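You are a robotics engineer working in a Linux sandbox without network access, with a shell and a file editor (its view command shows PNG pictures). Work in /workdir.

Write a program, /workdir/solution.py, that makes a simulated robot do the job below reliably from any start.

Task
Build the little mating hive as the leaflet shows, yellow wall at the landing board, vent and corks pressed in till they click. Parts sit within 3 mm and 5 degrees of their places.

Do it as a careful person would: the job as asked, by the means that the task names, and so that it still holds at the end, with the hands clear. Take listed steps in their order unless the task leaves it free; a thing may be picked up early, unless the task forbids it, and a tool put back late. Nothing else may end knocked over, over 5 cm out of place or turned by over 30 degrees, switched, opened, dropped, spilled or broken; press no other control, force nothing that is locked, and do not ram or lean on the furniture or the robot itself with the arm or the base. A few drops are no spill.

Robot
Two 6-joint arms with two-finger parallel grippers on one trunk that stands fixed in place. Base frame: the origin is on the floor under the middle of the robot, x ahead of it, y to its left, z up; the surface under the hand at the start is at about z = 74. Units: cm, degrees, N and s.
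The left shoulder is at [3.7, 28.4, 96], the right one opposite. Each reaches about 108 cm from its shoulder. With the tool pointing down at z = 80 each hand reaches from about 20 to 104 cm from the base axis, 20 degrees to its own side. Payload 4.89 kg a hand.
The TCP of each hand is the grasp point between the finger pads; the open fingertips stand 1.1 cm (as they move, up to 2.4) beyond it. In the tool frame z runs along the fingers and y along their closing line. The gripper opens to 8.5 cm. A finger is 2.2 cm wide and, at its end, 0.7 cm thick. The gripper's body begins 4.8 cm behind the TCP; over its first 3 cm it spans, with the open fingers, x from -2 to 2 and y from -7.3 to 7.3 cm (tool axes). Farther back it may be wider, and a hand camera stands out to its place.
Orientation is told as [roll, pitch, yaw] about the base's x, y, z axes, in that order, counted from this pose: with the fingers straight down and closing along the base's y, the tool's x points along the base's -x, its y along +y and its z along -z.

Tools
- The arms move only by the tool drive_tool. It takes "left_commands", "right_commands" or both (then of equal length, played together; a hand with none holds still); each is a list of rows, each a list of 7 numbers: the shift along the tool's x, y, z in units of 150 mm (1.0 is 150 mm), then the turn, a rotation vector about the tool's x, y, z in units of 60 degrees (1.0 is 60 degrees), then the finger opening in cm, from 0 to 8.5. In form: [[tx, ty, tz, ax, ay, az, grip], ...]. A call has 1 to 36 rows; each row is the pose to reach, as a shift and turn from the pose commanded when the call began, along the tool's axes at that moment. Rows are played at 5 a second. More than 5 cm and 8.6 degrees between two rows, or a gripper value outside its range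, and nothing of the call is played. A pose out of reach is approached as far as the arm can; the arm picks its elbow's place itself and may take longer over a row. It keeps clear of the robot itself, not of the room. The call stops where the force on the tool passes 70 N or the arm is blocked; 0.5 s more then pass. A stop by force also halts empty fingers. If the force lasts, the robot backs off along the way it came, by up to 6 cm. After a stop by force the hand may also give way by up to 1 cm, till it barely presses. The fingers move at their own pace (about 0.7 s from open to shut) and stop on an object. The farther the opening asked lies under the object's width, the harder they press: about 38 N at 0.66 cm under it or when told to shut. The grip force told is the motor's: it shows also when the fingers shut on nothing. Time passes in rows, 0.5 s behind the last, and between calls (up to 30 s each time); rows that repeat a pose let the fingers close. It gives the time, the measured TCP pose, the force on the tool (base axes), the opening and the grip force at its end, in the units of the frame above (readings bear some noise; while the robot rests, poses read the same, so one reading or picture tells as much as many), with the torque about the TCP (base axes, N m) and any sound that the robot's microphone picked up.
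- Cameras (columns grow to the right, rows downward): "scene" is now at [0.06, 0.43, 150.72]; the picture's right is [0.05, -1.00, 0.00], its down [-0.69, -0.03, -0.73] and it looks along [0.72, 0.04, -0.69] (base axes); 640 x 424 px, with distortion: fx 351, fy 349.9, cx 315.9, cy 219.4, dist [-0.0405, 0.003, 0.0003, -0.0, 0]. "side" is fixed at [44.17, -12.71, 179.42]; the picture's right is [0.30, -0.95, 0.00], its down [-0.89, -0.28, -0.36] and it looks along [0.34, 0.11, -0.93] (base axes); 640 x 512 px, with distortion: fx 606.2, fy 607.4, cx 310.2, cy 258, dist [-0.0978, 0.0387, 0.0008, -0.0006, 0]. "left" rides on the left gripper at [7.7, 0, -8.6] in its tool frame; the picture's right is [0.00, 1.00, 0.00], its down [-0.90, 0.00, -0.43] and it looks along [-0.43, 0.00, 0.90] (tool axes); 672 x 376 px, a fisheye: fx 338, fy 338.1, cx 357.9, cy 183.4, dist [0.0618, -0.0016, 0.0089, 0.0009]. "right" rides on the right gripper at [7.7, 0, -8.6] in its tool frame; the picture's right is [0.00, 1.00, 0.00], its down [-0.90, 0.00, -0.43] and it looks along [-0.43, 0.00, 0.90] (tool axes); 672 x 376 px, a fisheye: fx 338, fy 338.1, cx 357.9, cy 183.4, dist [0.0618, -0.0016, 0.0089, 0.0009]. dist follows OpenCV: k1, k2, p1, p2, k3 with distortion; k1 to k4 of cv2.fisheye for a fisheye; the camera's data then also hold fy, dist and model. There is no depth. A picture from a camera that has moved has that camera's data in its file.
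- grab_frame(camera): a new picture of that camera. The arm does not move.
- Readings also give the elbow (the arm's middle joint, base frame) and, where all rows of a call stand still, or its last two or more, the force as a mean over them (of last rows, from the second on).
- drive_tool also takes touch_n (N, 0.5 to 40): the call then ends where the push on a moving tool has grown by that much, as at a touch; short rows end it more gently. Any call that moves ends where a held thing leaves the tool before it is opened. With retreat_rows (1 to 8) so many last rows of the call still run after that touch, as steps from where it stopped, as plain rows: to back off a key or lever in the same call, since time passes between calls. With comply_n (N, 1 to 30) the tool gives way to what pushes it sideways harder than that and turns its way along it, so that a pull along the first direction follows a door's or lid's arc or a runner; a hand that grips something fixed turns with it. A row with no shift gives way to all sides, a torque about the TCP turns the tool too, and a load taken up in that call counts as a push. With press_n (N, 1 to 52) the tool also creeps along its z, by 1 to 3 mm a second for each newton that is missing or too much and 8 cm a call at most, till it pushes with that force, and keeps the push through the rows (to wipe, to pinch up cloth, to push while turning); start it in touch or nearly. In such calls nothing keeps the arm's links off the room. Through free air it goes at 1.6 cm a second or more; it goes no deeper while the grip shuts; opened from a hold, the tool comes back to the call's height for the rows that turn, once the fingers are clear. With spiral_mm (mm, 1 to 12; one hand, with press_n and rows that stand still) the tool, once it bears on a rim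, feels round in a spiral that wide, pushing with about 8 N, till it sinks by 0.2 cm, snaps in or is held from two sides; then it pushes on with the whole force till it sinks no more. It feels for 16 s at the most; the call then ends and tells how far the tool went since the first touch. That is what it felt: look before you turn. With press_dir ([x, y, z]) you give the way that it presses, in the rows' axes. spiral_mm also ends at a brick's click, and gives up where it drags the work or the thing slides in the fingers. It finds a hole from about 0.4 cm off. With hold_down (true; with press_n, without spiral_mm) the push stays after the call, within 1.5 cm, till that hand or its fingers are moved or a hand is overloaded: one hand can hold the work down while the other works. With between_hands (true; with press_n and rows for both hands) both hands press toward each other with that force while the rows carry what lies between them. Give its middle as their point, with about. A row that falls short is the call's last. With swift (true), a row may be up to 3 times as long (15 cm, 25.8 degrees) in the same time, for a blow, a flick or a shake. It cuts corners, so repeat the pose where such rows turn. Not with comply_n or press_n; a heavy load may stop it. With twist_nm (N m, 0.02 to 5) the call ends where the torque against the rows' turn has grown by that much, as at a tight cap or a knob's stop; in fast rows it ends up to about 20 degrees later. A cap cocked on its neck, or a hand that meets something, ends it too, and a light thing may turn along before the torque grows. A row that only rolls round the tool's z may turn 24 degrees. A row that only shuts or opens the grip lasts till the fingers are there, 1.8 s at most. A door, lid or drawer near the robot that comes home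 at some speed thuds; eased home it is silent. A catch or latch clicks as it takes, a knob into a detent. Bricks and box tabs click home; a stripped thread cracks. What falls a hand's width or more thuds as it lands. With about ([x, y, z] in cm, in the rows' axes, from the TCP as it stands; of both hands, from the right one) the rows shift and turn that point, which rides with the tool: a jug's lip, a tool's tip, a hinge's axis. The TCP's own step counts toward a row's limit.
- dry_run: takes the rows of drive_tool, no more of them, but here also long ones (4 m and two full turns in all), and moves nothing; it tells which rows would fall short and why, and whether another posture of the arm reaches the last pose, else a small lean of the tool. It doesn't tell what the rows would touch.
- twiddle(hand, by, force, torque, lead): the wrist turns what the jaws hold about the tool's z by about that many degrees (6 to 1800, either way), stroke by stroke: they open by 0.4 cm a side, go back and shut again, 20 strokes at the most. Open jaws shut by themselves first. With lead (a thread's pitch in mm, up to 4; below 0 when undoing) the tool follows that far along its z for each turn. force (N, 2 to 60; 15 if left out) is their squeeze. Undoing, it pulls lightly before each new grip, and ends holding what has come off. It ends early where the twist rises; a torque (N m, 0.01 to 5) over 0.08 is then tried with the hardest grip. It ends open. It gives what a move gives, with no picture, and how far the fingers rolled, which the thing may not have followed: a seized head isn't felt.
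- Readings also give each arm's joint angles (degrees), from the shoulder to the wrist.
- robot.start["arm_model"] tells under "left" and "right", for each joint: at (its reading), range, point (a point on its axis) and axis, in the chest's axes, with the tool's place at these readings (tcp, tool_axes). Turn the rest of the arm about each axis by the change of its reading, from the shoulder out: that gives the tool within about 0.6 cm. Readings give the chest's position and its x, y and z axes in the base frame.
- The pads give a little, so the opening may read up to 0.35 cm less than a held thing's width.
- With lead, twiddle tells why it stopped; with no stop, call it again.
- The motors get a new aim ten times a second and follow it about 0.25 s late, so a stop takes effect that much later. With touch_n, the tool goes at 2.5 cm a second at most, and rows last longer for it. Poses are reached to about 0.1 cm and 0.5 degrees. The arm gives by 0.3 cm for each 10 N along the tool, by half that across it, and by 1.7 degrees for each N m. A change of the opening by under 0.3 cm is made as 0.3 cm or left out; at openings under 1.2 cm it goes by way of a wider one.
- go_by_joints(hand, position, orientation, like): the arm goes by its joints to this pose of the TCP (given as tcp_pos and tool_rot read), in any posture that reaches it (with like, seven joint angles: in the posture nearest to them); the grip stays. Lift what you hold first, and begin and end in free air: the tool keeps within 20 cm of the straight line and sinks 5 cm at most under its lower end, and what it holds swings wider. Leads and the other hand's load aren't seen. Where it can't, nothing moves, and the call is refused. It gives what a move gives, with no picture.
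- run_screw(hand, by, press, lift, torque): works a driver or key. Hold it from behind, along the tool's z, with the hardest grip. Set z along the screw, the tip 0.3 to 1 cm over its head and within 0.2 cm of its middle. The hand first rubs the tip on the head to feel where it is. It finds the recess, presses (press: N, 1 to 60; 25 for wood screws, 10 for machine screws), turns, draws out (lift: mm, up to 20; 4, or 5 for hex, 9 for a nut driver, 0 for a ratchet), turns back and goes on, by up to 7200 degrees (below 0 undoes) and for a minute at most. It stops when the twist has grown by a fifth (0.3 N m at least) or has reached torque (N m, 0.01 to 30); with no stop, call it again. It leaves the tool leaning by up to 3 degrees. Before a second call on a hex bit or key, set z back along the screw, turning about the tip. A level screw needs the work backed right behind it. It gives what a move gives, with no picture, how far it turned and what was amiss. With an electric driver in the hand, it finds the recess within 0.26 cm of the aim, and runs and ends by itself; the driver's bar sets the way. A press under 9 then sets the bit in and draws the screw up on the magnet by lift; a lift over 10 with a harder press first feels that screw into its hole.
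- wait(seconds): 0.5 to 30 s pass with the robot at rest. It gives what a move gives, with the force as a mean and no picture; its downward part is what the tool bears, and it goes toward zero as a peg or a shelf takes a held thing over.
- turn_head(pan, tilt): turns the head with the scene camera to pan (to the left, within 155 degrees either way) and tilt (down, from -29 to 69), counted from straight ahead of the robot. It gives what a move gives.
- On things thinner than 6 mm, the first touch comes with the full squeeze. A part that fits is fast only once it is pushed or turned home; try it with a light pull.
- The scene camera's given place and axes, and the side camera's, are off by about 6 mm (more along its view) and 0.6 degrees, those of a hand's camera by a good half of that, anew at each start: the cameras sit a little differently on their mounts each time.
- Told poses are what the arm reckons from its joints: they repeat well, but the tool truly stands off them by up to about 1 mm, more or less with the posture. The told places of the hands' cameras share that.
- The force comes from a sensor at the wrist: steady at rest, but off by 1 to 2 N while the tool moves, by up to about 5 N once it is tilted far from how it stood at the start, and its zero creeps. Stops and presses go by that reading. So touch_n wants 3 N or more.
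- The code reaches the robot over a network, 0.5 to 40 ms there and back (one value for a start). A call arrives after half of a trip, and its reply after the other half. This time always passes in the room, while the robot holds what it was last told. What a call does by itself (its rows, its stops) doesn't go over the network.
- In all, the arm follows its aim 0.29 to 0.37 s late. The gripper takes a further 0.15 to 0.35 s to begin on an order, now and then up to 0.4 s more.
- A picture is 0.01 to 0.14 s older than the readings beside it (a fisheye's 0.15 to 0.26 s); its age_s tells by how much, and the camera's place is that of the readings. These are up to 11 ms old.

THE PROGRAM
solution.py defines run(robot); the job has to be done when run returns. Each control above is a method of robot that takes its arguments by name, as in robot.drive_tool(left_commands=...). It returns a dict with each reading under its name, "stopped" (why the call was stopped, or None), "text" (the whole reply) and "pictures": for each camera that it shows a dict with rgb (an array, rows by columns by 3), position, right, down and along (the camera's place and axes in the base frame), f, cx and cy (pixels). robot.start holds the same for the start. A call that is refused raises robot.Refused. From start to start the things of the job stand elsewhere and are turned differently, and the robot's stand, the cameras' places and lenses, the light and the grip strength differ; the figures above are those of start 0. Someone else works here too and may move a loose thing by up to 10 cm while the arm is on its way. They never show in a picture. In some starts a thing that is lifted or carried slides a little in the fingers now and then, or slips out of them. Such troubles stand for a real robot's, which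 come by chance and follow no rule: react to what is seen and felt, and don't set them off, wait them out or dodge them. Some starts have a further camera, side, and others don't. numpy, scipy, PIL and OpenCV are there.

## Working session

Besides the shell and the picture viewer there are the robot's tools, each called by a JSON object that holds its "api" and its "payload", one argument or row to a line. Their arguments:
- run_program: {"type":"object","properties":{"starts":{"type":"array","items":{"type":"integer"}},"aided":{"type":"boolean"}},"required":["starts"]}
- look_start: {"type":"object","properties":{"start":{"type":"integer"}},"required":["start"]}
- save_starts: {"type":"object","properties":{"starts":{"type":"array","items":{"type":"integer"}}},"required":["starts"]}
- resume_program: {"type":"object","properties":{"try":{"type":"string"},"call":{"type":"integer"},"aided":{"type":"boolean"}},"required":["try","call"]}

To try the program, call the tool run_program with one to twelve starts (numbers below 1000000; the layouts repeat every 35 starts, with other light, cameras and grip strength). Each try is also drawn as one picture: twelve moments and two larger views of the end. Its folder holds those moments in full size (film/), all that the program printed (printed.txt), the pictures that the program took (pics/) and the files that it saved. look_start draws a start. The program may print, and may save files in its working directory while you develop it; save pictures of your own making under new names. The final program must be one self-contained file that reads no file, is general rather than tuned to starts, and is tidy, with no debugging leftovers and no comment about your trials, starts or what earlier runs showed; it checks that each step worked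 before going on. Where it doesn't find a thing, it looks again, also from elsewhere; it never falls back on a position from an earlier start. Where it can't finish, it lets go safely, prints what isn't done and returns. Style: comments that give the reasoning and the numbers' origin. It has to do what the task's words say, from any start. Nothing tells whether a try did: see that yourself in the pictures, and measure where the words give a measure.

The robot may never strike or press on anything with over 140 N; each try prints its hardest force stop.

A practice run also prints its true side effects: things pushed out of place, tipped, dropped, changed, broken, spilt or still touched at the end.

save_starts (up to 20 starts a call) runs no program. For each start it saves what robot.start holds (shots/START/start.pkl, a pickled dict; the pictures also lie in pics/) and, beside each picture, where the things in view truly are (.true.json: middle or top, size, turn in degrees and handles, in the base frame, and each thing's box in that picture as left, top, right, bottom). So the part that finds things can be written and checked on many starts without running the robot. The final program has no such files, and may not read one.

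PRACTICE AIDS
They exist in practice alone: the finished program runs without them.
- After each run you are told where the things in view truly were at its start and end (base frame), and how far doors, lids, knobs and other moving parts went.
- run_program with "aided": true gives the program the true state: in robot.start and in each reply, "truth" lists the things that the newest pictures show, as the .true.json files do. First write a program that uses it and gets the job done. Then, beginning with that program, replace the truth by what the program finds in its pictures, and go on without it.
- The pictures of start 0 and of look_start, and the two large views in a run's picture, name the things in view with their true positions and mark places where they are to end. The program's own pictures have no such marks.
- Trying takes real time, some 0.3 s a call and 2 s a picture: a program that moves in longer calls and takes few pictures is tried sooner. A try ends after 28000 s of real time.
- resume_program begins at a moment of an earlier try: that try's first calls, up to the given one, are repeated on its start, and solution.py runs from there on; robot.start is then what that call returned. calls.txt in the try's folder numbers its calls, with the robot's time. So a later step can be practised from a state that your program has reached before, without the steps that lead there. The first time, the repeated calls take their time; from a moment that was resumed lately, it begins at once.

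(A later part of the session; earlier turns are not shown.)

```bash
cd /workdir; ls; ls runs | tail -8; wc -l src/*.py; cat runs/011_start3/log.txt | tail -80
```

```text
dev
pics
py
runs
shots
solution.py
src
start0
tmp
009_start5
009_start6
009_start7
009_start8
009_start9
010_start3
011_start3
011_start33
   15 src/00_head.py
  127 src/10_geometry.py
  133 src/20_parts.py
  152 src/30_arm.py
  152 src/40_vision.py
  167 src/50_finding.py
  119 src/60_bench.py
  232 src/70_planning.py
  280 src/80_job.py
 1377 total
 18 SITE (66.00 11.00 74.00 y-90.0) ['vent'] [array([ 0.05,  0.14, -0.02, -0.14, -0.1 , -0.12]), array([-0.03, -0.06,  0.75,  0.06,  0.01, -0.12])]
 18 PLAN vent (65.56 18.48 74.02 y0.0) right grip [0.   0.   3.42] tilt 0 drop 0 cost 0.0 t=59
 20   sight#1 vent  sup 0.54 hits 60 [ 0.03 -0.01  0.08  0.   -0.02  0.  ]
 26   sight#2 vent held sup 0.47 hits 39 [-0.03  0.01 -0.    0.01 -0.04  0.  ]
 26    slid 0.47 39 [-0.01  0.01 -0.03  0.01 -0.68 -0.  ]
 31   sight#3 vent  sup 0.57 hits 63 [ 0.01 -0.02  0.    0.   -0.01  0.  ]
 32 PLAN floor (87.83 3.64 73.92 y-95.9) left grip [-10.47  -5.67  13.  ] tilt 0 drop 0 cost 0.0 t=91
 34   sight#4 floor  sup 0.77 hits 635 [-0.02  0.05 -0.07 -0.   -0.09 -0.03]
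 40   sight#5 floor held sup 0.70 hits 413 [-0.04 -0.17 -0.14 -0.57  0.28 -0.13]
 40    slid 0.71 448 [-0.04 -0.17 -0.14 -0.56  0.27 -0.12]
 45   sight#6 floor  sup 0.76 hits 644 [-0.07 -0.05 -0.08 -0.01 -0.03 -0.04]
 46 PLAN vent (64.04 -22.52 74.00 y0.0) right grip [0.   0.   3.42] tilt 0 drop 0 cost 0.0 t=115
 48   sight#7 vent  sup 0.63 hits 73 [-0.   -0.    0.06  0.01 -0.02  0.  ]
 55   sight#8 vent held sup 0.41 hits 36 [ 0.03  0.02 -0.01  0.05 -0.09 -0.  ]
 55    slid 0.45 39 [ 0.28  0.16 -0.37  2.12 -3.67  0.  ]
 55   sight#9 floor  sup 0.69 hits 259 [-0.04  0.07  0.01 -0.02  0.03  0.12]
 57    lowered h=0.21 F [-0.5  0.8  1.3] T [ 0.03 -0.08  0.  ] gap 1.56 row 14
 58    SOUND ['heard: snap']
 58    ['time_s: 144.7', 'right_contact_force: [-9.8, -10.1, 49.4]', 'right_mean force: [-8.26, -8.08, 39.38]', 'right_finger_gap: 1.56', 'right_grasp_force: 38.2', 'heard: snap']
 58    lowered h=-0.01 F [-8.06 -7.28 38.98] T [-0.17  0.31  0.02] gap 1.56 
 61   sight#10 floor  sup 0.69 hits 318 [-0.    0.09  0.01 -0.04  0.04 -0.18]
 61   sight#11 vent  sup 0.68 hits 55 [ 0.04 -0.08  0.1   1.59  0.33  0.  ]
 61 PLAN end wall (77.81 -19.93 74.37 y-180.0) right grip [0.   0.   8.83] tilt 0 drop 0 cost 0.2 t=141
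 63   sight#12 end wall  sup 0.62 hits 51 [ 0.01 -0.01  0.04  0.    0.    0.03]
 69   sight#13 end wall held sup 0.52 hits 26 [ 0.01  0.01  0.04 -0.   -0.06  0.01]
 69    slid 0.57 34 [ 0.46  0.    0.13  0.   -2.34  0.01]
 69   sight#14 floor  sup 0.77 hits 540 [ 0.04 -0.07 -0.01 -0.05 -0.02  0.01]
 71    lowered h=11.95 F [-0.1  0.  -0.4] T [0.04 0.   0.  ] gap 0.99 row 12
 72    wiggled h=11.75 F [ 0.49 -0.06 -0.64] T [ 0.05  0.03 -0.01] gap 0.99 
 73    lowered h=0.05 F [0.4 0.4 1.2] T [-0.01  0.13  0.01] gap 0.99 row 32
 76   sight#15 floor  sup 0.69 hits 490 [ 0.    0.02 -0.    0.02  0.03  0.03]
 76   sight#16 end wall  sup 0.74 hits 50 [-0.   -0.03  0.34  0.05  0.1   0.02]
 76 PLAN end wall (90.58 -19.93 74.38 y180.0) right grip [ 0.63 -0.    9.03] tilt -15 drop 0 cost 1.0 t=169
 78   sight#17 end wall  sup 0.69 hits 66 [ 0.05  0.    0.1  -0.   -0.   -0.01]
 84   sight#18 end wall held sup 0.56 hits 52 [-0.01 -0.04 -0.01 -0.04  0.09 -0.05]
 84    slid 0.67 68 [ 0.11 -0.03 -0.26 -0.01 -0.51 -0.06]
 84   sight#19 floor  sup 0.76 hits 448 [-0.03  0.02 -0.04  0.01 -0.01  0.06]
 86    lowered h=12.52 F [-0.3  0.7  0.6] T [ 0.04  0.07 -0.01] gap 0.99 row 8 
 87    wiggled h=12.42 F [-1.88 -0.32  2.69] T [ 0.1   0.11 -0.02] gap 0.99 
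 88    lowered h=12.34 F [-0.8  0.4 -0.6] T [0.07 0.07 0.  ] gap 0.99 row 4 
 89    wiggled h=12.17 F [0.12 0.65 0.  ] T [ 0.17  0.07 -0.02] gap 0.99 
 90    lowered h=0.46 F [0.2 0.3 1.3] T [0.09 0.   0.  ] gap 0.99 row 32
 93   sight#20 floor  sup 0.71 hits 514 [-0.01  0.16  0.03  0.06 -0.03 -0.45]
 93   sight#21 end wall  sup 0.70 hits 45 [-0.    0.    0.39 -0.   -0.02  0.33]
 93 PLAN white wall (84.19 -11.16 74.40 y180.0) right grip [0.   0.   8.83] tilt 0 drop 0 cost 0.9 t=205
 95   sight#22 white wall  sup 0.67 hits 114 [-0.02 -0.06  0.07  0.   -0.02 -0.07]
102   sight#23 white wall held sup 0.51 hits 42 [ 0.06  0.07  0.   -0.01 -0.1   0.07]
102    slid 0.63 53 [ 0.31  0.07  0.01 -0.   -1.33  0.07]
102   sight#24 floor  sup 0.76 hits 332 [-0.04 -0.02 -0.12  0.04 -0.08 -0.1 ]
104    lowered h=12.11 F [0.  0.1 0.9] T [0.05 0.03 0.01] gap 0.99 row 12
105    wiggled h=12.08 F [ 0.57 -0.07  3.5 ] T [ 0.36  0.08 -0.03] gap 0.99 
106    lowered h=11.96 F [0.1 0.6 0.2] T [-0.02  0.04 -0.02] gap 0.99 row 3 
107    wiggled h=11.85 F [-0.44  1.24  2.42] T [0.35 0.08 0.04] gap 0.99 
108    lowered h=11.74 F [-0.5 -0.1 -0.3] T [ 0.08 -0.03 -0.02] gap 0.99 row 3 
109    wiggled h=11.64 F [-0.25  0.39  0.42] T [0.05 0.05 0.01] gap 0.99 
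110    lowered h=11.62 F [-0.1  0.  -0.1] T [0.06 0.02 0.  ] gap 0.99 row 3 
112   sight#25 white wall held sup 0.53 hits 46 [ 0.06 -0.   -0.09  0.01  0.3   0.02]
112    slid 0.60 56 [-0.4  -0.   -0.02  0.02  2.88 -0.02]
112   sight#26 floor  sup 0.77 hits 321 [-0.06 -0.01 -0.07  0.03 -0.02 -0.01]
114    lowered h=12.11 F [ 0.7 -0.1  2.2] T [0.16 0.07 0.01] gap 0.99 row 12
115    wiggled h=12.03 F [ 0.27 -1.01  4.79] T [ 0.29 -0.04  0.  ] gap 0.99 
116    lowered h=11.96 F [0.4 0.1 0.2] T [ 0.   -0.03 -0.02] gap 0.99 row 3 
117    wiggled h=11.80 F [0.32 0.27 0.58] T [ 0.07 -0.02  0.  ] gap 0.99 
118    lowered h=11.78 F [ 0.5  0.7 -0.4] T [-0.07  0.    0.  ] gap 0.99 row 2 
119    wiggled h=11.64 F [-0.26 -0.27  1.93] T [ 0.07 -0.04  0.03] gap 0.99 
120    lowered h=11.61 F [-0.1  0.   0.3] T [ 0.06 -0.06  0.  ] gap 0.99 row 3 
122   sight#27 white wall held sup 0.25 hits 22 [-0.01  0.01 -0.03  0.   -0.03 -0.01]
122    slid 0.58 48 [-0.82  0.   -0.29  0.02  5.78 -0.01]
122   sight#28 floor  sup 0.78 hits 330 [ 0.09  0.04  0.14 -0.02  0.04  0.07]
124    lowered h=12.06 F [-0.1 -0.8  1.5] T [0.14 0.02 0.  ] gap 0.99 row 12
125    wiggled h=12.01 F [-0.12 -0.89  3.53] T [0.23 0.01 0.  ] gap 0.99 
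126    lowered h=11.98 F [-0.2 -0.5  0.1] T [ 0.03 -0.03 -0.02] gap 0.99 row 3 
127    wiggled h=11.70 F [ 0.04 -0.5  -0.07] T [-0.02  0.03 -0.02] gap 0.99 
128    lowered h=11.65 F [ 0.  -0.4  1. ] T [ 0.16 -0.03 -0.02] gap 0.99 row 3 
129    wiggled h=11.55 F [-0.52 -0.61  3.79] T [0.28 0.05 0.05] gap 0.99 
130    lowered h=11.45 F [ 0.1 -0.8 -0.2] T [ 0.07  0.01 -0.01] gap 0.99 row 3 
131 END t=302
```

```bash
cd /workdir; cat src/00_head.py src/10_geometry.py src/20_parts.py
```

```text
"""Builds the mating hive of the leaflet with two arms and their hand cameras.

Units are cm, degrees and N.  A pose is a 4 x 4 matrix.
"""
import copy
import functools
import itertools

import cv2
import numpy as np
from scipy.linalg import block_diag
from scipy.spatial import KDTree
from scipy.spatial.transform import Rotation

TABLE = 74.0                                # height of the table top, as the task gives it


# ---------------------------------------------------------------- geometry

def frame(x=0., y=0., z=0., yaw=0., pitch=0., roll=0.):
    pose = np.eye(4)
    if yaw or pitch or roll:
        pose[:3, :3] = Rotation.from_euler('xyz', [roll, pitch, yaw], degrees=True).as_matrix()
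    pose[:3, 3] = x, y, z
    return pose


def screw(motion):
    """The pose that a shift and a rotation vector (six numbers) stand for."""
    pose = np.eye(4)
    pose[:3, :3] = Rotation.from_rotvec(np.array(motion[3:], float), degrees=True).as_matrix()
    pose[:3, 3] = motion[:3]
    return pose


def between(first, second):
    """The shift and rotation vector that lead from one pose to another, in the first one's axes."""
    step = inverse(first) @ second
    return np.r_[step[:3, 3], Rotation.from_matrix(step[:3, :3]).as_rotvec(degrees=True)]


def inverse(pose):
    return np.linalg.inv(pose)


def carry(pose, points):
    return np.asarray(points, float) @ pose[:3, :3].T + pose[:3, 3]


def shifted(pose, shift):
    pose = pose.copy()
    pose[..., :3, 3] += shift
    return pose


def raised(pose, height):
    return shifted(pose, [0, 0, height])


def heading(pose):
    return np.degrees(np.arctan2(pose[..., 1, 0], pose[..., 0, 0]))


def wrap(angle):
    return (angle + 180) % 360 - 180


def norm(vectors):
    return np.linalg.norm(vectors, axis=-1)


def unit(vectors):
    return vectors / np.maximum(norm(vectors), 1e-9)[..., None]


def dot(first, second):
    return np.sum(first * second, axis=-1)


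def box(x0, x1, y0, y1, z0, z1):
    return [[min(x0, x1), min(y0, y1), z0], [max(x0, x1), max(y0, y1), z1]]


def mirrored(x0, x1, y0, y1, z0, z1, xs=(1, -1), ys=(1, -1)):
    return [box(a * x0, a * x1, b * y0, b * y1, z0, z1) for a in xs for b in ys]


def slab(half_x, half_y, z0, z1):
    return box(-half_x, half_x, -half_y, half_y, z0, z1)


def solids(pose, boxes):
    """Boxes of one body as rows of 15 numbers: middle, half sizes and axes, in the pose's parent frame."""
    boxes = np.asarray(boxes, float).reshape(-1, 2, 3)
    return np.hstack([carry(pose, boxes.mean(1)), (boxes[:, 1] - boxes[:, 0]) / 2,
                      np.tile(pose[:3, :3].T.ravel(), (len(boxes), 1))])


def joined(groups):
    return np.vstack([np.zeros((0, 15)), *groups])


def clearance(first, second, enough=3.0):
    """The least room between two sets of solids (separating axes; below 0 where they overlap)."""
    def spans(rows):
        return np.einsum('ni,nij->nj', rows[:, 3:6], abs(rows[:, 6:].reshape(-1, 3, 3)))

    apart = abs(first[:, None, :3] - second[None, :, :3]) - spans(first)[:, None] - spans(second)[None]
    i, j = np.nonzero(apart.max(2) < enough)
    if not len(i):
        return enough
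    a, b = first[i], second[j]
    axes_a, axes_b = a[:, 6:].reshape(-1, 3, 3), b[:, 6:].reshape(-1, 3, 3)
    crossed = np.cross(axes_a[:, :, None], axes_b[:, None]).reshape(-1, 9, 3)
    axes = np.concatenate([axes_a, axes_b, unit(crossed) * (norm(crossed) > 1e-3)[..., None]], 1)
    room = (abs(dot(axes, (a[:, :3] - b[:, :3])[:, None]))
            - dot(abs(axes @ axes_a.transpose(0, 2, 1)), a[:, None, 3:6])
            - dot(abs(axes @ axes_b.transpose(0, 2, 1)), b[:, None, 3:6]))
    room[norm(axes) < 0.5] = -np.inf
    return min(enough, room.max(1).min())


def depths(eye, ways, rows):
    """How far one gets from the eye along each way (unit vectors) before meeting one of the solids."""
    nearest = np.full(len(ways), 1e4)
    middles = rows[:, :3] - eye
    # Only the ways that meet a solid's bounding ball need the exact test.
    tangents = dot(middles, middles) - dot(rows[:, 3:6], rows[:, 3:6])
    way, row = np.nonzero(ways @ middles.T > np.where(tangents > 0, np.sqrt(abs(tangents)), -np.inf))
    axes = rows[:, 6:].reshape(-1, 3, 3)
    middle, half = np.einsum('nij,nj->ni', axes, middles)[row], rows[row, 3:6]
    speed = np.einsum('nij,nj->ni', axes[row], ways[way]) + 1e-9
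    one, other = (middle - half) / speed, (middle + half) / speed
    enter, leave = np.minimum(one, other).max(1), np.maximum(one, other).min(1)
    met = (enter < leave) & (leave > 0)
    np.minimum.at(nearest, way[met], enter[met])
    return nearest


def hidden(eye, points, rows):
    """Which points lie behind one of the solids, seen from the eye."""
    return depths(eye, unit(points - eye), rows) < norm(points - eye)


# ---------------------------------------------------------------- the parts
# All sizes were measured in the hand cameras' pictures.  A part's frame has its origin under
# the middle of its foot, x along its length and z up.  The floor's frame is the hive's: the
# landing board lies at -y and the feeder's rib at +x.

DECK, RIM, POST_TOP = 1.6, 11.2, 13.8       # tops of the floor plate, the walls and the posts
FRAME_NOTCHES, EXCLUDER_NOTCH = (-8.2, -5.0, -1.8, 1.4), 3.8
ENTRANCE = -3.4                             # x of the entrance, the gate and the vent's hole


class Shape:
    """Boxes and upright discs (x, y, radius, bottom, top), with round holes (x, y, radius, top).

    The edges are sampled once: each sample has a place, a direction and the normals of the two
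    faces that meet in it.
    """

    def __init__(self, boxes=(), discs=(), holes=(), rounded=False, spacing=0.3):
        self.boxes = np.array(list(boxes) + [box(x - r, x + r, y - r, y + r, z0, z1) for x, y, r, z0, z1 in discs])
        cores = [box(x - 0.7 * r, x + 0.7 * r, y - 0.7 * r, y + 0.7 * r, z0, z1) for x, y, r, z0, z1 in discs]
        self.opaque = np.array(list(boxes) + cores)
        self.discs, self.holes, self.round = discs, holes, not boxes
        self.low, self.high = self.boxes[:, 0].min(0), self.boxes[:, 1].max(0)
        samples = []
        for corners, way, ends in itertools.product(np.array(boxes, float), range(2 if rounded else 3),
                                                    itertools.product((0, 1), (0, 1))):
            axes = np.eye(3)[[way, (way + 1) % 3, (way + 2) % 3]]
            start = dot(axes, corners[[0, *ends]]) @ axes
            length = (corners[1] - corners[0])[way]
            for along in np.linspace(0, length, 2 * max(1, int(length / spacing)) + 1)[1::2]:
                samples.append([start + along * axes[0], axes[0], axes[1] * (2 * ends[0] - 1), axes[2] * (2 * ends[1] - 1)])
        rings = [(x, y, r, z, 1, up) for x, y, r, z0, z1 in discs for z, up in ((z0, -1), (z1, 1))]
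        for x, y, r, z, outward, up in rings + [(*hole, -1, 1) for hole in holes]:
            for angle in np.linspace(0, 2 * np.pi, 48, endpoint=False):
                spoke = np.array([np.cos(angle), np.sin(angle), 0])
                samples.append([[x, y, z] + r * spoke, [-spoke[1], spoke[0], 0], outward * spoke, [0, 0, up]])
        samples = np.array(samples, float)
        place, _, one, other = samples.transpose(1, 0, 2)
        # Where a neighbouring box carries a face on, there is no edge to see.
        self.edges = samples[~np.any([self.contains(place + 0.06 * side)
                                      for side in (one - other, other - one, one + other)], 0)]

    def contains(self, points):
        points = points[..., None, :]
        inside = ((points >= self.opaque[:, 0]) & (points <= self.opaque[:, 1])).all(-1).any(-1)
        for x, y, r, z0, z1 in self.discs:
            inside |= (norm(points[..., 0, :2] - [x, y]) < r) & (points[..., 0, 2] >= z0) & (points[..., 0, 2] <= z1)
        for x, y, r, _ in self.holes:
            inside &= norm(points[..., 0, :2] - [x, y]) > r
        return inside

    def plus(self, other, pose):
        """This shape with another one built in, which stands square to it."""
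        both = copy.copy(self)
        both.boxes = np.vstack([self.boxes, np.sort(carry(pose, other.boxes), 1)])
        both.opaque = np.vstack([self.opaque, np.sort(carry(pose, other.opaque), 1)])
        edges = other.edges @ pose[:3, :3].T
        edges[:, 0] += pose[:3, 3]
        both.edges = np.vstack([self.edges, edges])
        return both


def long_wall(front):
    """A long wall with notches for the frames and the excluder; the front one has entrance and rails."""
    cuts = [x + side * 0.91 for x in FRAME_NOTCHES for side in (-1, 1)] + [EXCLUDER_NOTCH - 0.36, EXCLUDER_NOTCH + 0.36]
    teeth = [box(x0, x1, -0.5, 0.5, 8.7, 9.6) for x0, x1 in np.reshape([-9.85, *cuts, 9.85], (-1, 2))]
    if not front:
        return teeth + [slab(9.85, 0.5, 0, 8.7)]
    return teeth + [slab(9.85, 0.5, 1.3, 8.7), box(-9.85, -5.3, -0.5, 0.5, 0, 1.3), box(-1.4, 9.85, -0.5, 0.5, 0, 1.3),
                    box(-6.5, -5.6, -1.3, -0.5, 0, 4.0), box(-1.2, -0.3, -1.3, -0.5, 0, 4.0)]


SHAPES = {
    'floor': Shape([slab(11.6, 6.8, 0.4, DECK), box(-7.6, 0.8, -9.8, -6.8, 0.4, DECK), box(4.4, 4.83, -4, 4, DECK, 2.4),
                    *mirrored(9.95, 11.6, 5.15, 6.8, DECK, POST_TOP), *mirrored(9.35, 9.95, 6.25, 6.8, DECK, POST_TOP),
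                    *mirrored(11.05, 11.6, 4.55, 5.15, DECK, POST_TOP), *mirrored(9.35, 9.95, 4.55, 5.15, DECK, POST_TOP)],
                   holes=[(ENTRANCE, 0, 1.52, DECK)]),
    'vent': Shape(discs=[(0, 0, 1.45, 0, 0.6), (0, 0, 2.0, 0.6, 0.9), (0, 0, 0.8, 0.9, 2.0)]),
    'end wall': Shape([slab(5.05, 0.5, 0, 9.6)]),
    'yellow wall': Shape(long_wall(True)),
    'white wall': Shape(long_wall(False)),
    'gate': Shape([slab(2.7, 0.2, 0, 5.6)], spacing=0.15),
    'feeder': Shape([*mirrored(-4.4, 4.4, 2.15, 2.4, 0, 8.8, xs=(1,)), *mirrored(4.15, 4.4, -2.15, 2.15, 0, 8.8, ys=(1,)),
                     slab(4.15, 0.5, 0.3, 9.4)], rounded=True),
    'excluder': Shape([slab(5.1, 0.3, 0, 8.6), slab(6.2, 0.3, 8.6, 9.5)]),
    'frame': Shape([slab(6.2, 0.85, 7.5, 8.4), *mirrored(4.2, 4.9, -0.8, 0.8, 0, 7.5, ys=(1,)), slab(4.2, 0.2, 0, 7.5)]),
    'crown board': Shape([slab(9.25, 6.2, 0, 0.7), *mirrored(9.25, 11.0, -4.45, 4.45, 0, 0.7, ys=(1,)), slab(0.8, 4.5, 0.7, 2.2)],
                         holes=[(-5, 0, 1.2, 0.7), (5, 0, 1.2, 0.7)]),
    'cork': Shape(discs=[(0, 0, 1.15, 0, 0.6), (0, 0, 1.5, 0.6, 2.0)]),
    'roof': Shape([slab(12.45, 7.65, 0, 3.8), slab(4.0, 0.85, 3.8, 5.8)]),
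}

# The racks that hold the parts which cannot stand alone; a rack's bottom is the table.
RACKS = {
    'end wall': [slab(4.5, 1.6, -0.5, 2.0)], 'gate': [slab(3.7, 1.5, -0.4, 1.6)],
    'yellow wall': [slab(9.3, 1.6, -0.5, 2.0)], 'white wall': [slab(9.3, 1.6, -0.5, 2.0)],
    'excluder': [*mirrored(5.3, 6.6, -2.0, 2.0, -0.7, 8.6, ys=(1,)), slab(5.3, 2.0, -0.7, -0.1)],
    'frame': [*mirrored(5.3, 6.6, -1.8, 1.8, -1.8, 7.5, ys=(1,)), slab(5.3, 1.8, -1.8, -1.0)],
}

# The leaflet's steps from 2 on: each part with its place in the hive.
STEPS = [('vent', frame(ENTRANCE, 0, DECK - 0.6)),
         ('end wall', frame(10.5, 0, DECK, 90)), ('end wall', frame(-10.5, 0, DECK, 90)),
         ('white wall', frame(0, 5.7, DECK)), ('yellow wall', frame(0, -5.7, DECK)),
         ('gate', frame(ENTRANCE, -6.45, DECK)), ('feeder', frame(7.4, 0, DECK, 90)),
         ('excluder', frame(EXCLUDER_NOTCH, 0, RIM - 9.5, 90)),
         *[('frame', frame(x, 0, RIM - 8.4, 90)) for x in FRAME_NOTCHES],
         ('crown board', frame(0, 0, RIM)), ('cork', frame(5, 0, RIM + 0.1)), ('cork', frame(-5, 0, RIM + 0.1)),
         ('roof', frame(0, 0, POST_TOP - 3.2))]

# The heights of a part's foot at which it may catch on its way down: post tops, rim, rails, notches, rib, holes.
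ENTRIES = {
    'vent': (DECK,), 'end wall': (POST_TOP,), 'white wall': (POST_TOP,), 'yellow wall': (POST_TOP,),
    'gate': (DECK + 4.0,), 'feeder': (POST_TOP, RIM, 2.4), 'excluder': (RIM, RIM - 8.6), 'frame': (RIM, RIM - 7.5),
    'crown board': (POST_TOP,), 'cork': (RIM + 0.7,), 'roof': (POST_TOP,),
}


class Part:
    """A part and where it is.  While an arm holds it, its pose is the one in that arm's tool frame."""

    def __init__(self, name, pose, shape=None, arm=None):
        self.name, self.pose, self.arm = name, pose, arm
        self.shape = shape or SHAPES[name]
        self.support = self.hits = 0.0      # the share and the number of its edge samples that the last fit found

    def seen_from(self, view):
        return view.tool @ self.pose if self.arm else self.pose

    def solids(self):
        return solids(self.pose, self.shape.boxes)
```

```bash
cd /workdir; cat src/80_job.py; cat dev/trace.py
```

```text
# ---------------------------------------------------------------- the job

class Trouble(Exception):
    """A step did not go as it should."""


# Where the hand cameras look from (x, y, tool yaw, tilt): first over the whole table from 42 cm up,
# then, if a part is still missing, from the sides into the gaps between the tall parts.
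OUTLOOKS = {'left': [(56, 22, 0, 5), (70, 22, 0, 12), (70, 52, 0, 12), (56, 52, 0, 5)],
            'right': [(56, -8, 0, 5), (70, -8, 0, 12), (70, -38, 0, 12), (56, -38, 0, 5)]}
SIDE_LOOKS = {'left': [(80, 45, -70, 5), (78, 22, -50, 10), (78, 30, 50, 10)],
              'right': [(80, -42, 70, 5), (78, -20, 50, 10), (78, -30, -50, 10)]}
SEEN = 0.4                                  # a part counts as seen when so large a share of its edges is found
GUIDES = {'gate': ['yellow wall'], 'excluder': ['yellow wall', 'white wall'], 'frame': ['yellow wall', 'white wall']}


class Builder:
    def __init__(self, robot):
        self.robot = robot
        self.arms = {side: Arm(robot, side) for side in SIDES}
        self.bench = Bench()
        self.hive = None

    # ------------------------------------------------------------ moving about

    def held(self, arm):
        return next((part for part in self.bench.parts if part.arm is arm), None)

    def way(self, arm, goal, gap):
        others = [arm_solids(other.side, other.aim, other.gap) for other in self.arms.values() if other is not arm]
        load = self.held(arm).solids() if self.held(arm) else joined([])
        return route(arm.side, arm.aim, goal, gap, load, joined([self.bench.obstacles(), *others]))

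    def travel(self, arm, goal, opening=None):
        rows = self.way(arm, goal, max(arm.gap, opening or 0))
        if rows is None:
            raise Trouble('no free way for the %s arm' % arm.side)
        if not arm.play(rows + [goal], opening):
            raise Trouble('the %s arm was stopped: %s' % (arm.side, arm.stopped))
        arm.recount()

    def park(self, arm):
        if norm(between(arm.aim, PARKED[arm.side])) > 1:
            self.travel(arm, PARKED[arm.side])

    def use(self, side):
        """Gives the table to one arm."""
        self.park(self.arms['left' if side == 'right' else 'right'])
        return self.arms[side]

    def rise(self, arm, height):
        if not arm.move(raised(arm.aim, height), step=2.0, rest=2):
            raise Trouble('the %s arm was stopped: %s' % (arm.side, arm.stopped))
        arm.recount()

    # ------------------------------------------------------------ looking

    def look(self, arm):
        return View(arm, self.robot.grab_frame(camera=arm.side)['pictures'][arm.side])

    def look_from(self, outlooks):
        views = []
        for side, spots in outlooks.items():
            arm = self.use(side)
            for x, y, yaw, tilt in spots:
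                self.travel(arm, tool(x, y, TABLE + 42, yaw, tilt) @ frame(*-EYE), 8.5)
                views.append(self.look(arm))
        return views

    def survey(self):
        views, fingers = self.look_from(OUTLOOKS), []
        for arm in self.arms.values():
            own = [view for view in views if view.arm is arm]
            arm.cast = find_cast(own)
            fingers.append(find_mount(arm, own))
        self.bench.take_stock(views, fingers)
        if self.bench.missing():
            self.bench.take_stock(views + self.look_from(SIDE_LOOKS), fingers)
        if self.bench.missing():
            raise Trouble('not found: ' + ', '.join(self.bench.missing()))
        self.hive = self.bench.named('floor')[0]

    def sight(self, view, part, spread):
        """Corrects a part's pose by a picture.  If it doesn't show there, the pose stays as it was."""
        before = part.pose
        locate([view], part, spread, self.bench.scenery)
        TRACE('sight', self, view, part, before)
        if part.support < SEEN:
            part.pose = before
        return part.support >= SEEN

    def search(self, part):
        raise Trouble('lost the ' + part.name)

    # ------------------------------------------------------------ taking a part

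    def plan(self, part, target, hover):
        """The best way to bring a part to a target for which there is also a free route, or None."""
        obstacles = self.bench.obstacles([part])
        for plan in itertools.islice(plans(part, target, hover, obstacles), 12):
            start = raised(part.pose @ plan.grip.pose, lift_for(part))
            goal = raised(target @ plan.turn @ plan.grip.pose, hover)
            if route(plan.side, start, goal, plan.grip.width, solids(inverse(plan.grip.pose), part.shape.boxes), obstacles):
                return plan
        return None

    def fetch(self, part, target, hover):
        """Takes a part so that it can be brought to the target, and lifts it clear.  Gives the plan."""
        for _ in range(4):
            plan = self.plan(part, target, hover)
            if not plan:
                raise Trouble('no grip reaches both the %s and its place' % part.name)
            arm, grip, planned = self.use(plan.side), plan.grip, part.pose
            TRACE('plan', self, part, plan)
            self.travel(arm, raised(part.pose @ grip.pose, 5), grip.opening)
            if not self.sight(self.look(arm), part, doubt(0.6, 0.6, 0.1, 0.1, 0.1, 0.1 if part.shape.round else 3)):
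                self.search(part)
                continue
            pose = part.pose @ grip.pose
            arm.line_up(raised(pose, 5))
            if arm.move(pose, step=0.5, touch_n=4):
                arm.play([pose], 0)
                # The pads give by up to 0.35 cm.
                if -0.45 < arm.gap - grip.width < 0.25:
                    part.arm, part.pose = arm, inverse(grip.pose)
                    self.rise(arm, lift_for(part))
                    return plan
                arm.play([pose], grip.opening)
            arm.move(raised(pose, 5))
        raise Trouble('could not take the ' + part.name)

    def check_hold(self, view, part):
        """Measures how the part lies between the pads: it can slide and turn only in their plane.

        A wall is seen edge on, which tells little about its depth; so a slide is believed only
        if it explains the picture clearly better than the pose in which the part was taken.
        """
        pads_plane, slid = inverse(part.pose), copy.copy(part)
        before = part.pose
        fit([view], {part: doubt(0.05, 0.03, 0.05, 0.15, 0.3, 0.15, about=pads_plane)}, self.bench.scenery)
        TRACE('sight', self, view, part, before)
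        locate([view], slid, doubt(0.7, 0.03, 0.7, 0.15, 5, 0.15, about=pads_plane), lambda view, _: self.bench.scenery(view, part))
        TRACE('slid', self, '%.2f %d' % (slid.support, slid.hits), between(before, slid.pose))
        if slid.support > 1.2 * part.support:
            part.pose, part.support = slid.pose, slid.support
        return part.support >= SEEN

    # ------------------------------------------------------------ setting a part down

    def lower(self, arm, goal, levels):
        """Goes straight down to the goal, slowly near the given heights over it.  Gives the height at which it touched."""
        rows, height = [], arm.aim[2, 3] - goal[2, 3]
        while height > -0.5:
            height -= 0.12 if any(-0.4 < height - level < 0.9 for level in levels) else 0.45
            rows.append(raised(goal, height))
        arm.play(rows, touch_n=3)
        arm.aim = raised(goal, arm.aim[2, 3] - goal[2, 3])
        return arm.pose[2, 3] - goal[2, 3]

    def let_go(self, arm, grip):
        part = self.held(arm)
        arm.play([arm.aim], grip.release)
        part.arm, part.pose = None, arm.pose @ part.pose
        self.rise(arm, 5)

    def set_down(self, part, place):
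        """Moves a part to a free place on the table."""
        plan = self.fetch(part, place, 3.0)
        arm, target = self.arms[plan.side], place @ plan.turn
        self.travel(arm, raised(target, 3.0) @ inverse(part.pose))
        self.check_hold(self.look(arm), part)
        goal = target @ inverse(part.pose)
        arm.line_up(raised(goal, 3.0))
        self.lower(arm, goal, [0])
        self.let_go(arm, plan.grip)
        part.pose = frame(*part.pose[:2, 3], TABLE, heading(part.pose))
        if not self.sight(self.look(arm), part, STANDING):
            self.search(part)

    def set_aside(self, part, keep_clear, sides):
        for place in spare_places(self.bench, part, keep_clear, sides)[:40:4]:
            if self.plan(part, place, 3.0):
                return self.set_down(part, place)
        raise Trouble('no room to set the %s aside' % part.name)

    def site_floor(self):
        for site, in_way, _ in itertools.islice(building_sites(self.bench), 1):
            TRACE('site', self, site, in_way)
            for part in in_way:
                self.set_aside(part, solids(site, self.hive.shape.boxes), ['right'] if site[1, 3] < 0 and part.name == 'feeder' else SIDES)
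            if not np.allclose(site, self.hive.pose):
                self.set_down(self.hive, site)
            return
        raise Trouble('no place for the hive within reach')

    # ------------------------------------------------------------ building

    def seat_pose(self, view, name, seat):
        """Where the seat is now.  Notches and rails go with their walls, which have 1 mm of play lengthwise."""
        slides = []
        for guide in GUIDES.get(name, []):
            nominal = self.hive.pose @ dict(STEPS)[guide]
            wall = Part(guide, nominal)
            fit([view], {wall: doubt(0.1, 0.03, 0.02, 0.1, 0.05, 0.1)}, self.bench.scenery, reaches=(3, 2, 1.5))
            slides.append(between(nominal, wall.pose)[:2])
        if not slides:
            return self.hive.pose @ seat
        skew = np.degrees((slides[0][0] - slides[-1][0]) / 11.4)
        TRACE('slides', self, slides)
        return self.hive.pose @ shifted(seat, [*np.mean(slides, 0), 0]) @ frame(yaw=skew)

    def wiggle(self, arm, radius):
        """Rubs the part round on what it rests on, in a widening spiral, so that each end finds its slot."""
        centre = raised(arm.aim, -0.22)     # the arm gives 0.03 cm a newton: a push of 4 to 7 N
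        angles = np.arange(16) * np.pi / 3
        rows = [shifted(centre, [r * np.cos(a), r * np.sin(a), 0]) for a, r in zip(angles, np.linspace(0.5, 1, 16) * radius)]
        arm.play(rows + [centre] * 3)

    def build_in(self, part, seat):
        name, hover = part.name, hover_for(part.name, seat)
        standoff = frame(y=-0.7) if name == 'gate' else np.eye(4)
        plan = self.fetch(part, self.hive.pose @ standoff @ seat, hover)
        arm = self.arms[plan.side]
        levels = [entry - seat[2, 3] for entry in ENTRIES[name]] + [0]
        self.travel(arm, raised(self.hive.pose @ standoff @ seat @ plan.turn, hover) @ inverse(part.pose))
        for attempt in range(3):
            view = self.look(arm)
            self.check_hold(view, part)
            self.sight(view, self.hive, doubt(0.4, 0.4, 0.08, 0.1, 0.1, 1.5))
            goal = self.seat_pose(view, name, seat) @ plan.turn @ inverse(part.pose)
            arm.line_up(raised(goal, hover))
            free = arm.force
            if name in ('vent', 'cork'):
                height = self.lower(arm, goal, levels)
                TRACE('lowered', self, arm, height, free)
                down = arm.aim[:3, :3].T @ [0, 0, -1]
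                arm.play([arm.aim] * 12, press_n=50, press_dir=down.tolist())
                TRACE('text', self, arm)
                height = arm.pose[2, 3] - goal[2, 3]
                TRACE('lowered', self, arm, height, free)
                break
            end = raised(goal, plan.drop + 0.5 if plan.drop else 0)
            for radius in (0.14, 0.2, 0.3, 0):
                height = self.lower(arm, end, [level - end[2, 3] + goal[2, 3] for level in levels]) + end[2, 3] - goal[2, 3]
                TRACE('lowered', self, arm, height, free)
                if height < plan.drop + 0.5 or not radius:
                    break
                self.wiggle(arm, radius)
                TRACE('wiggled', self, arm, arm.pose[2, 3] - goal[2, 3], free)
            if height < plan.drop + 0.5:
                break
            arm.move(raised(goal, hover), rest=2)
        else:
            raise Trouble('the %s does not go in' % name)
        self.let_go(arm, plan.grip)
        self.bench.parts.remove(part)
        self.hive.shape = self.hive.shape.plus(part.shape, seat)
        view = self.look(arm)
        self.sight(view, self.hive, doubt(0.4, 0.4, 0.08, 0.1, 0.1, 1.5))
        part.pose = self.hive.pose @ seat
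        self.sight(view, part, doubt(0.3, 0.3, 0.3, 1, 1, 1))

    def build(self):
        self.survey()
        self.site_floor()
        for name, seat in STEPS:
            parts = self.bench.named(name)
            target, hover = self.hive.pose @ seat, hover_for(name, seat)
            self.build_in(min(parts, key=lambda part: norm(part.pose[:3, 3] - target[:3, 3])), seat)
        for arm in self.arms.values():
            self.park(arm)


def run(robot):
    try:
        Builder(robot).build()
    except Trouble as trouble:
        print('Not done:', trouble)
import time as _time, pickle as _pickle, traceback as _tb
np.set_printoptions(suppress=True,linewidth=200,precision=2)
LOG=[]; _N=[0]; _T0=_time.time(); _CALLS=[0]
def _w(*a):
    with open('log.txt','a') as f: print('%3d'%_CALLS[0],*a,file=f)
def _p(T): return '(%.2f %.2f %.2f y%.1f)'%(*T[:3,3],heading(T))
def TRACE(kind,B,*a):
    if kind=='sight':
        view,part,before=a; _N[0]+=1
        _w('  sight#%d'%_N[0],part.name,'held' if part.arm else '','sup %.2f hits %d'%(part.support,part.hits),between(before,part.pose))
        im=cv2.resize(view.picture['rgb'][:,:,::-1],None,fx=2,fy=2,interpolation=cv2.INTER_CUBIC)
        e,w=visible_edges(view,part,B.bench.scenery(view,part))
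        for u in view.project(carry(part.seen_from(view),e[:,0])) if len(e) else []:
            cv2.circle(im,tuple(np.round(((u+.5)*2-.5)*8).astype(int)),7,(0,0,255),-1,cv2.LINE_AA,3)
        cv2.imwrite('s%03d.jpg'%_N[0],im)
    elif kind=='plan':
        part,plan=a; g=plan.grip.pose
        _w('PLAN',part.name,_p(part.pose),plan.side,'grip',g[:3,3],'tilt %.0f'%np.degrees(np.arcsin(g[2,0])),'drop',plan.drop,'cost %.1f'%plan.cost,'t=%.0f'%(_time.time()-_T0))
    elif kind=='site': _w('SITE',_p(a[0]),[p.name for p in a[1]],[x.mount for x in B.arms.values()])
    elif kind in('lowered','wiggled'):
        arm,h,free=a; _w('  ',kind,'h=%.2f'%h,'F',arm.force-free,'T',arm.torque,'gap',arm.gap,(arm.stopped or '')[11:17])
    elif kind=='text': _w('  ',[l for l in a[0].text.split('\n') if not any(k in l for k in('tcp_pos','joint','elbow','chest','head','torque','rot')) and not l.startswith('left_' if a[0].side=='right' else 'right_')])
    else: _w('  ',kind,*a)
class _Robot:
    def __init__(s,r): s.r=r; s.start=r.start; s.Refused=r.Refused
    def __getattr__(s,k):
        def call(**kw):
            _CALLS[0]+=1; out=getattr(s.r,k)(**kw)
            with open('replies.txt','a') as f: print(_CALLS[0],k,{a:(len(b) if 'commands' in a else b) for a,b in kw.items()},out['text'].replace('\n',' | '),file=f)
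            snd=[l for l in out['text'].split('\n') if any(w in l.lower() for w in('sound','click','thud','heard'))]
            if snd: _w('   SOUND',[x[:160] for x in snd])
            if out.get('stopped') and 'changed by' not in str(out['stopped']): _w('   STOP',out['stopped'])
            return out
        return call
_run=run
def run(robot):
    try: _run(_Robot(robot))
    except Exception: _w(_tb.format_exc()); print(_tb.format_exc()[-600:])
    _w('END t=%.0f'%(_time.time()-_T0))
```

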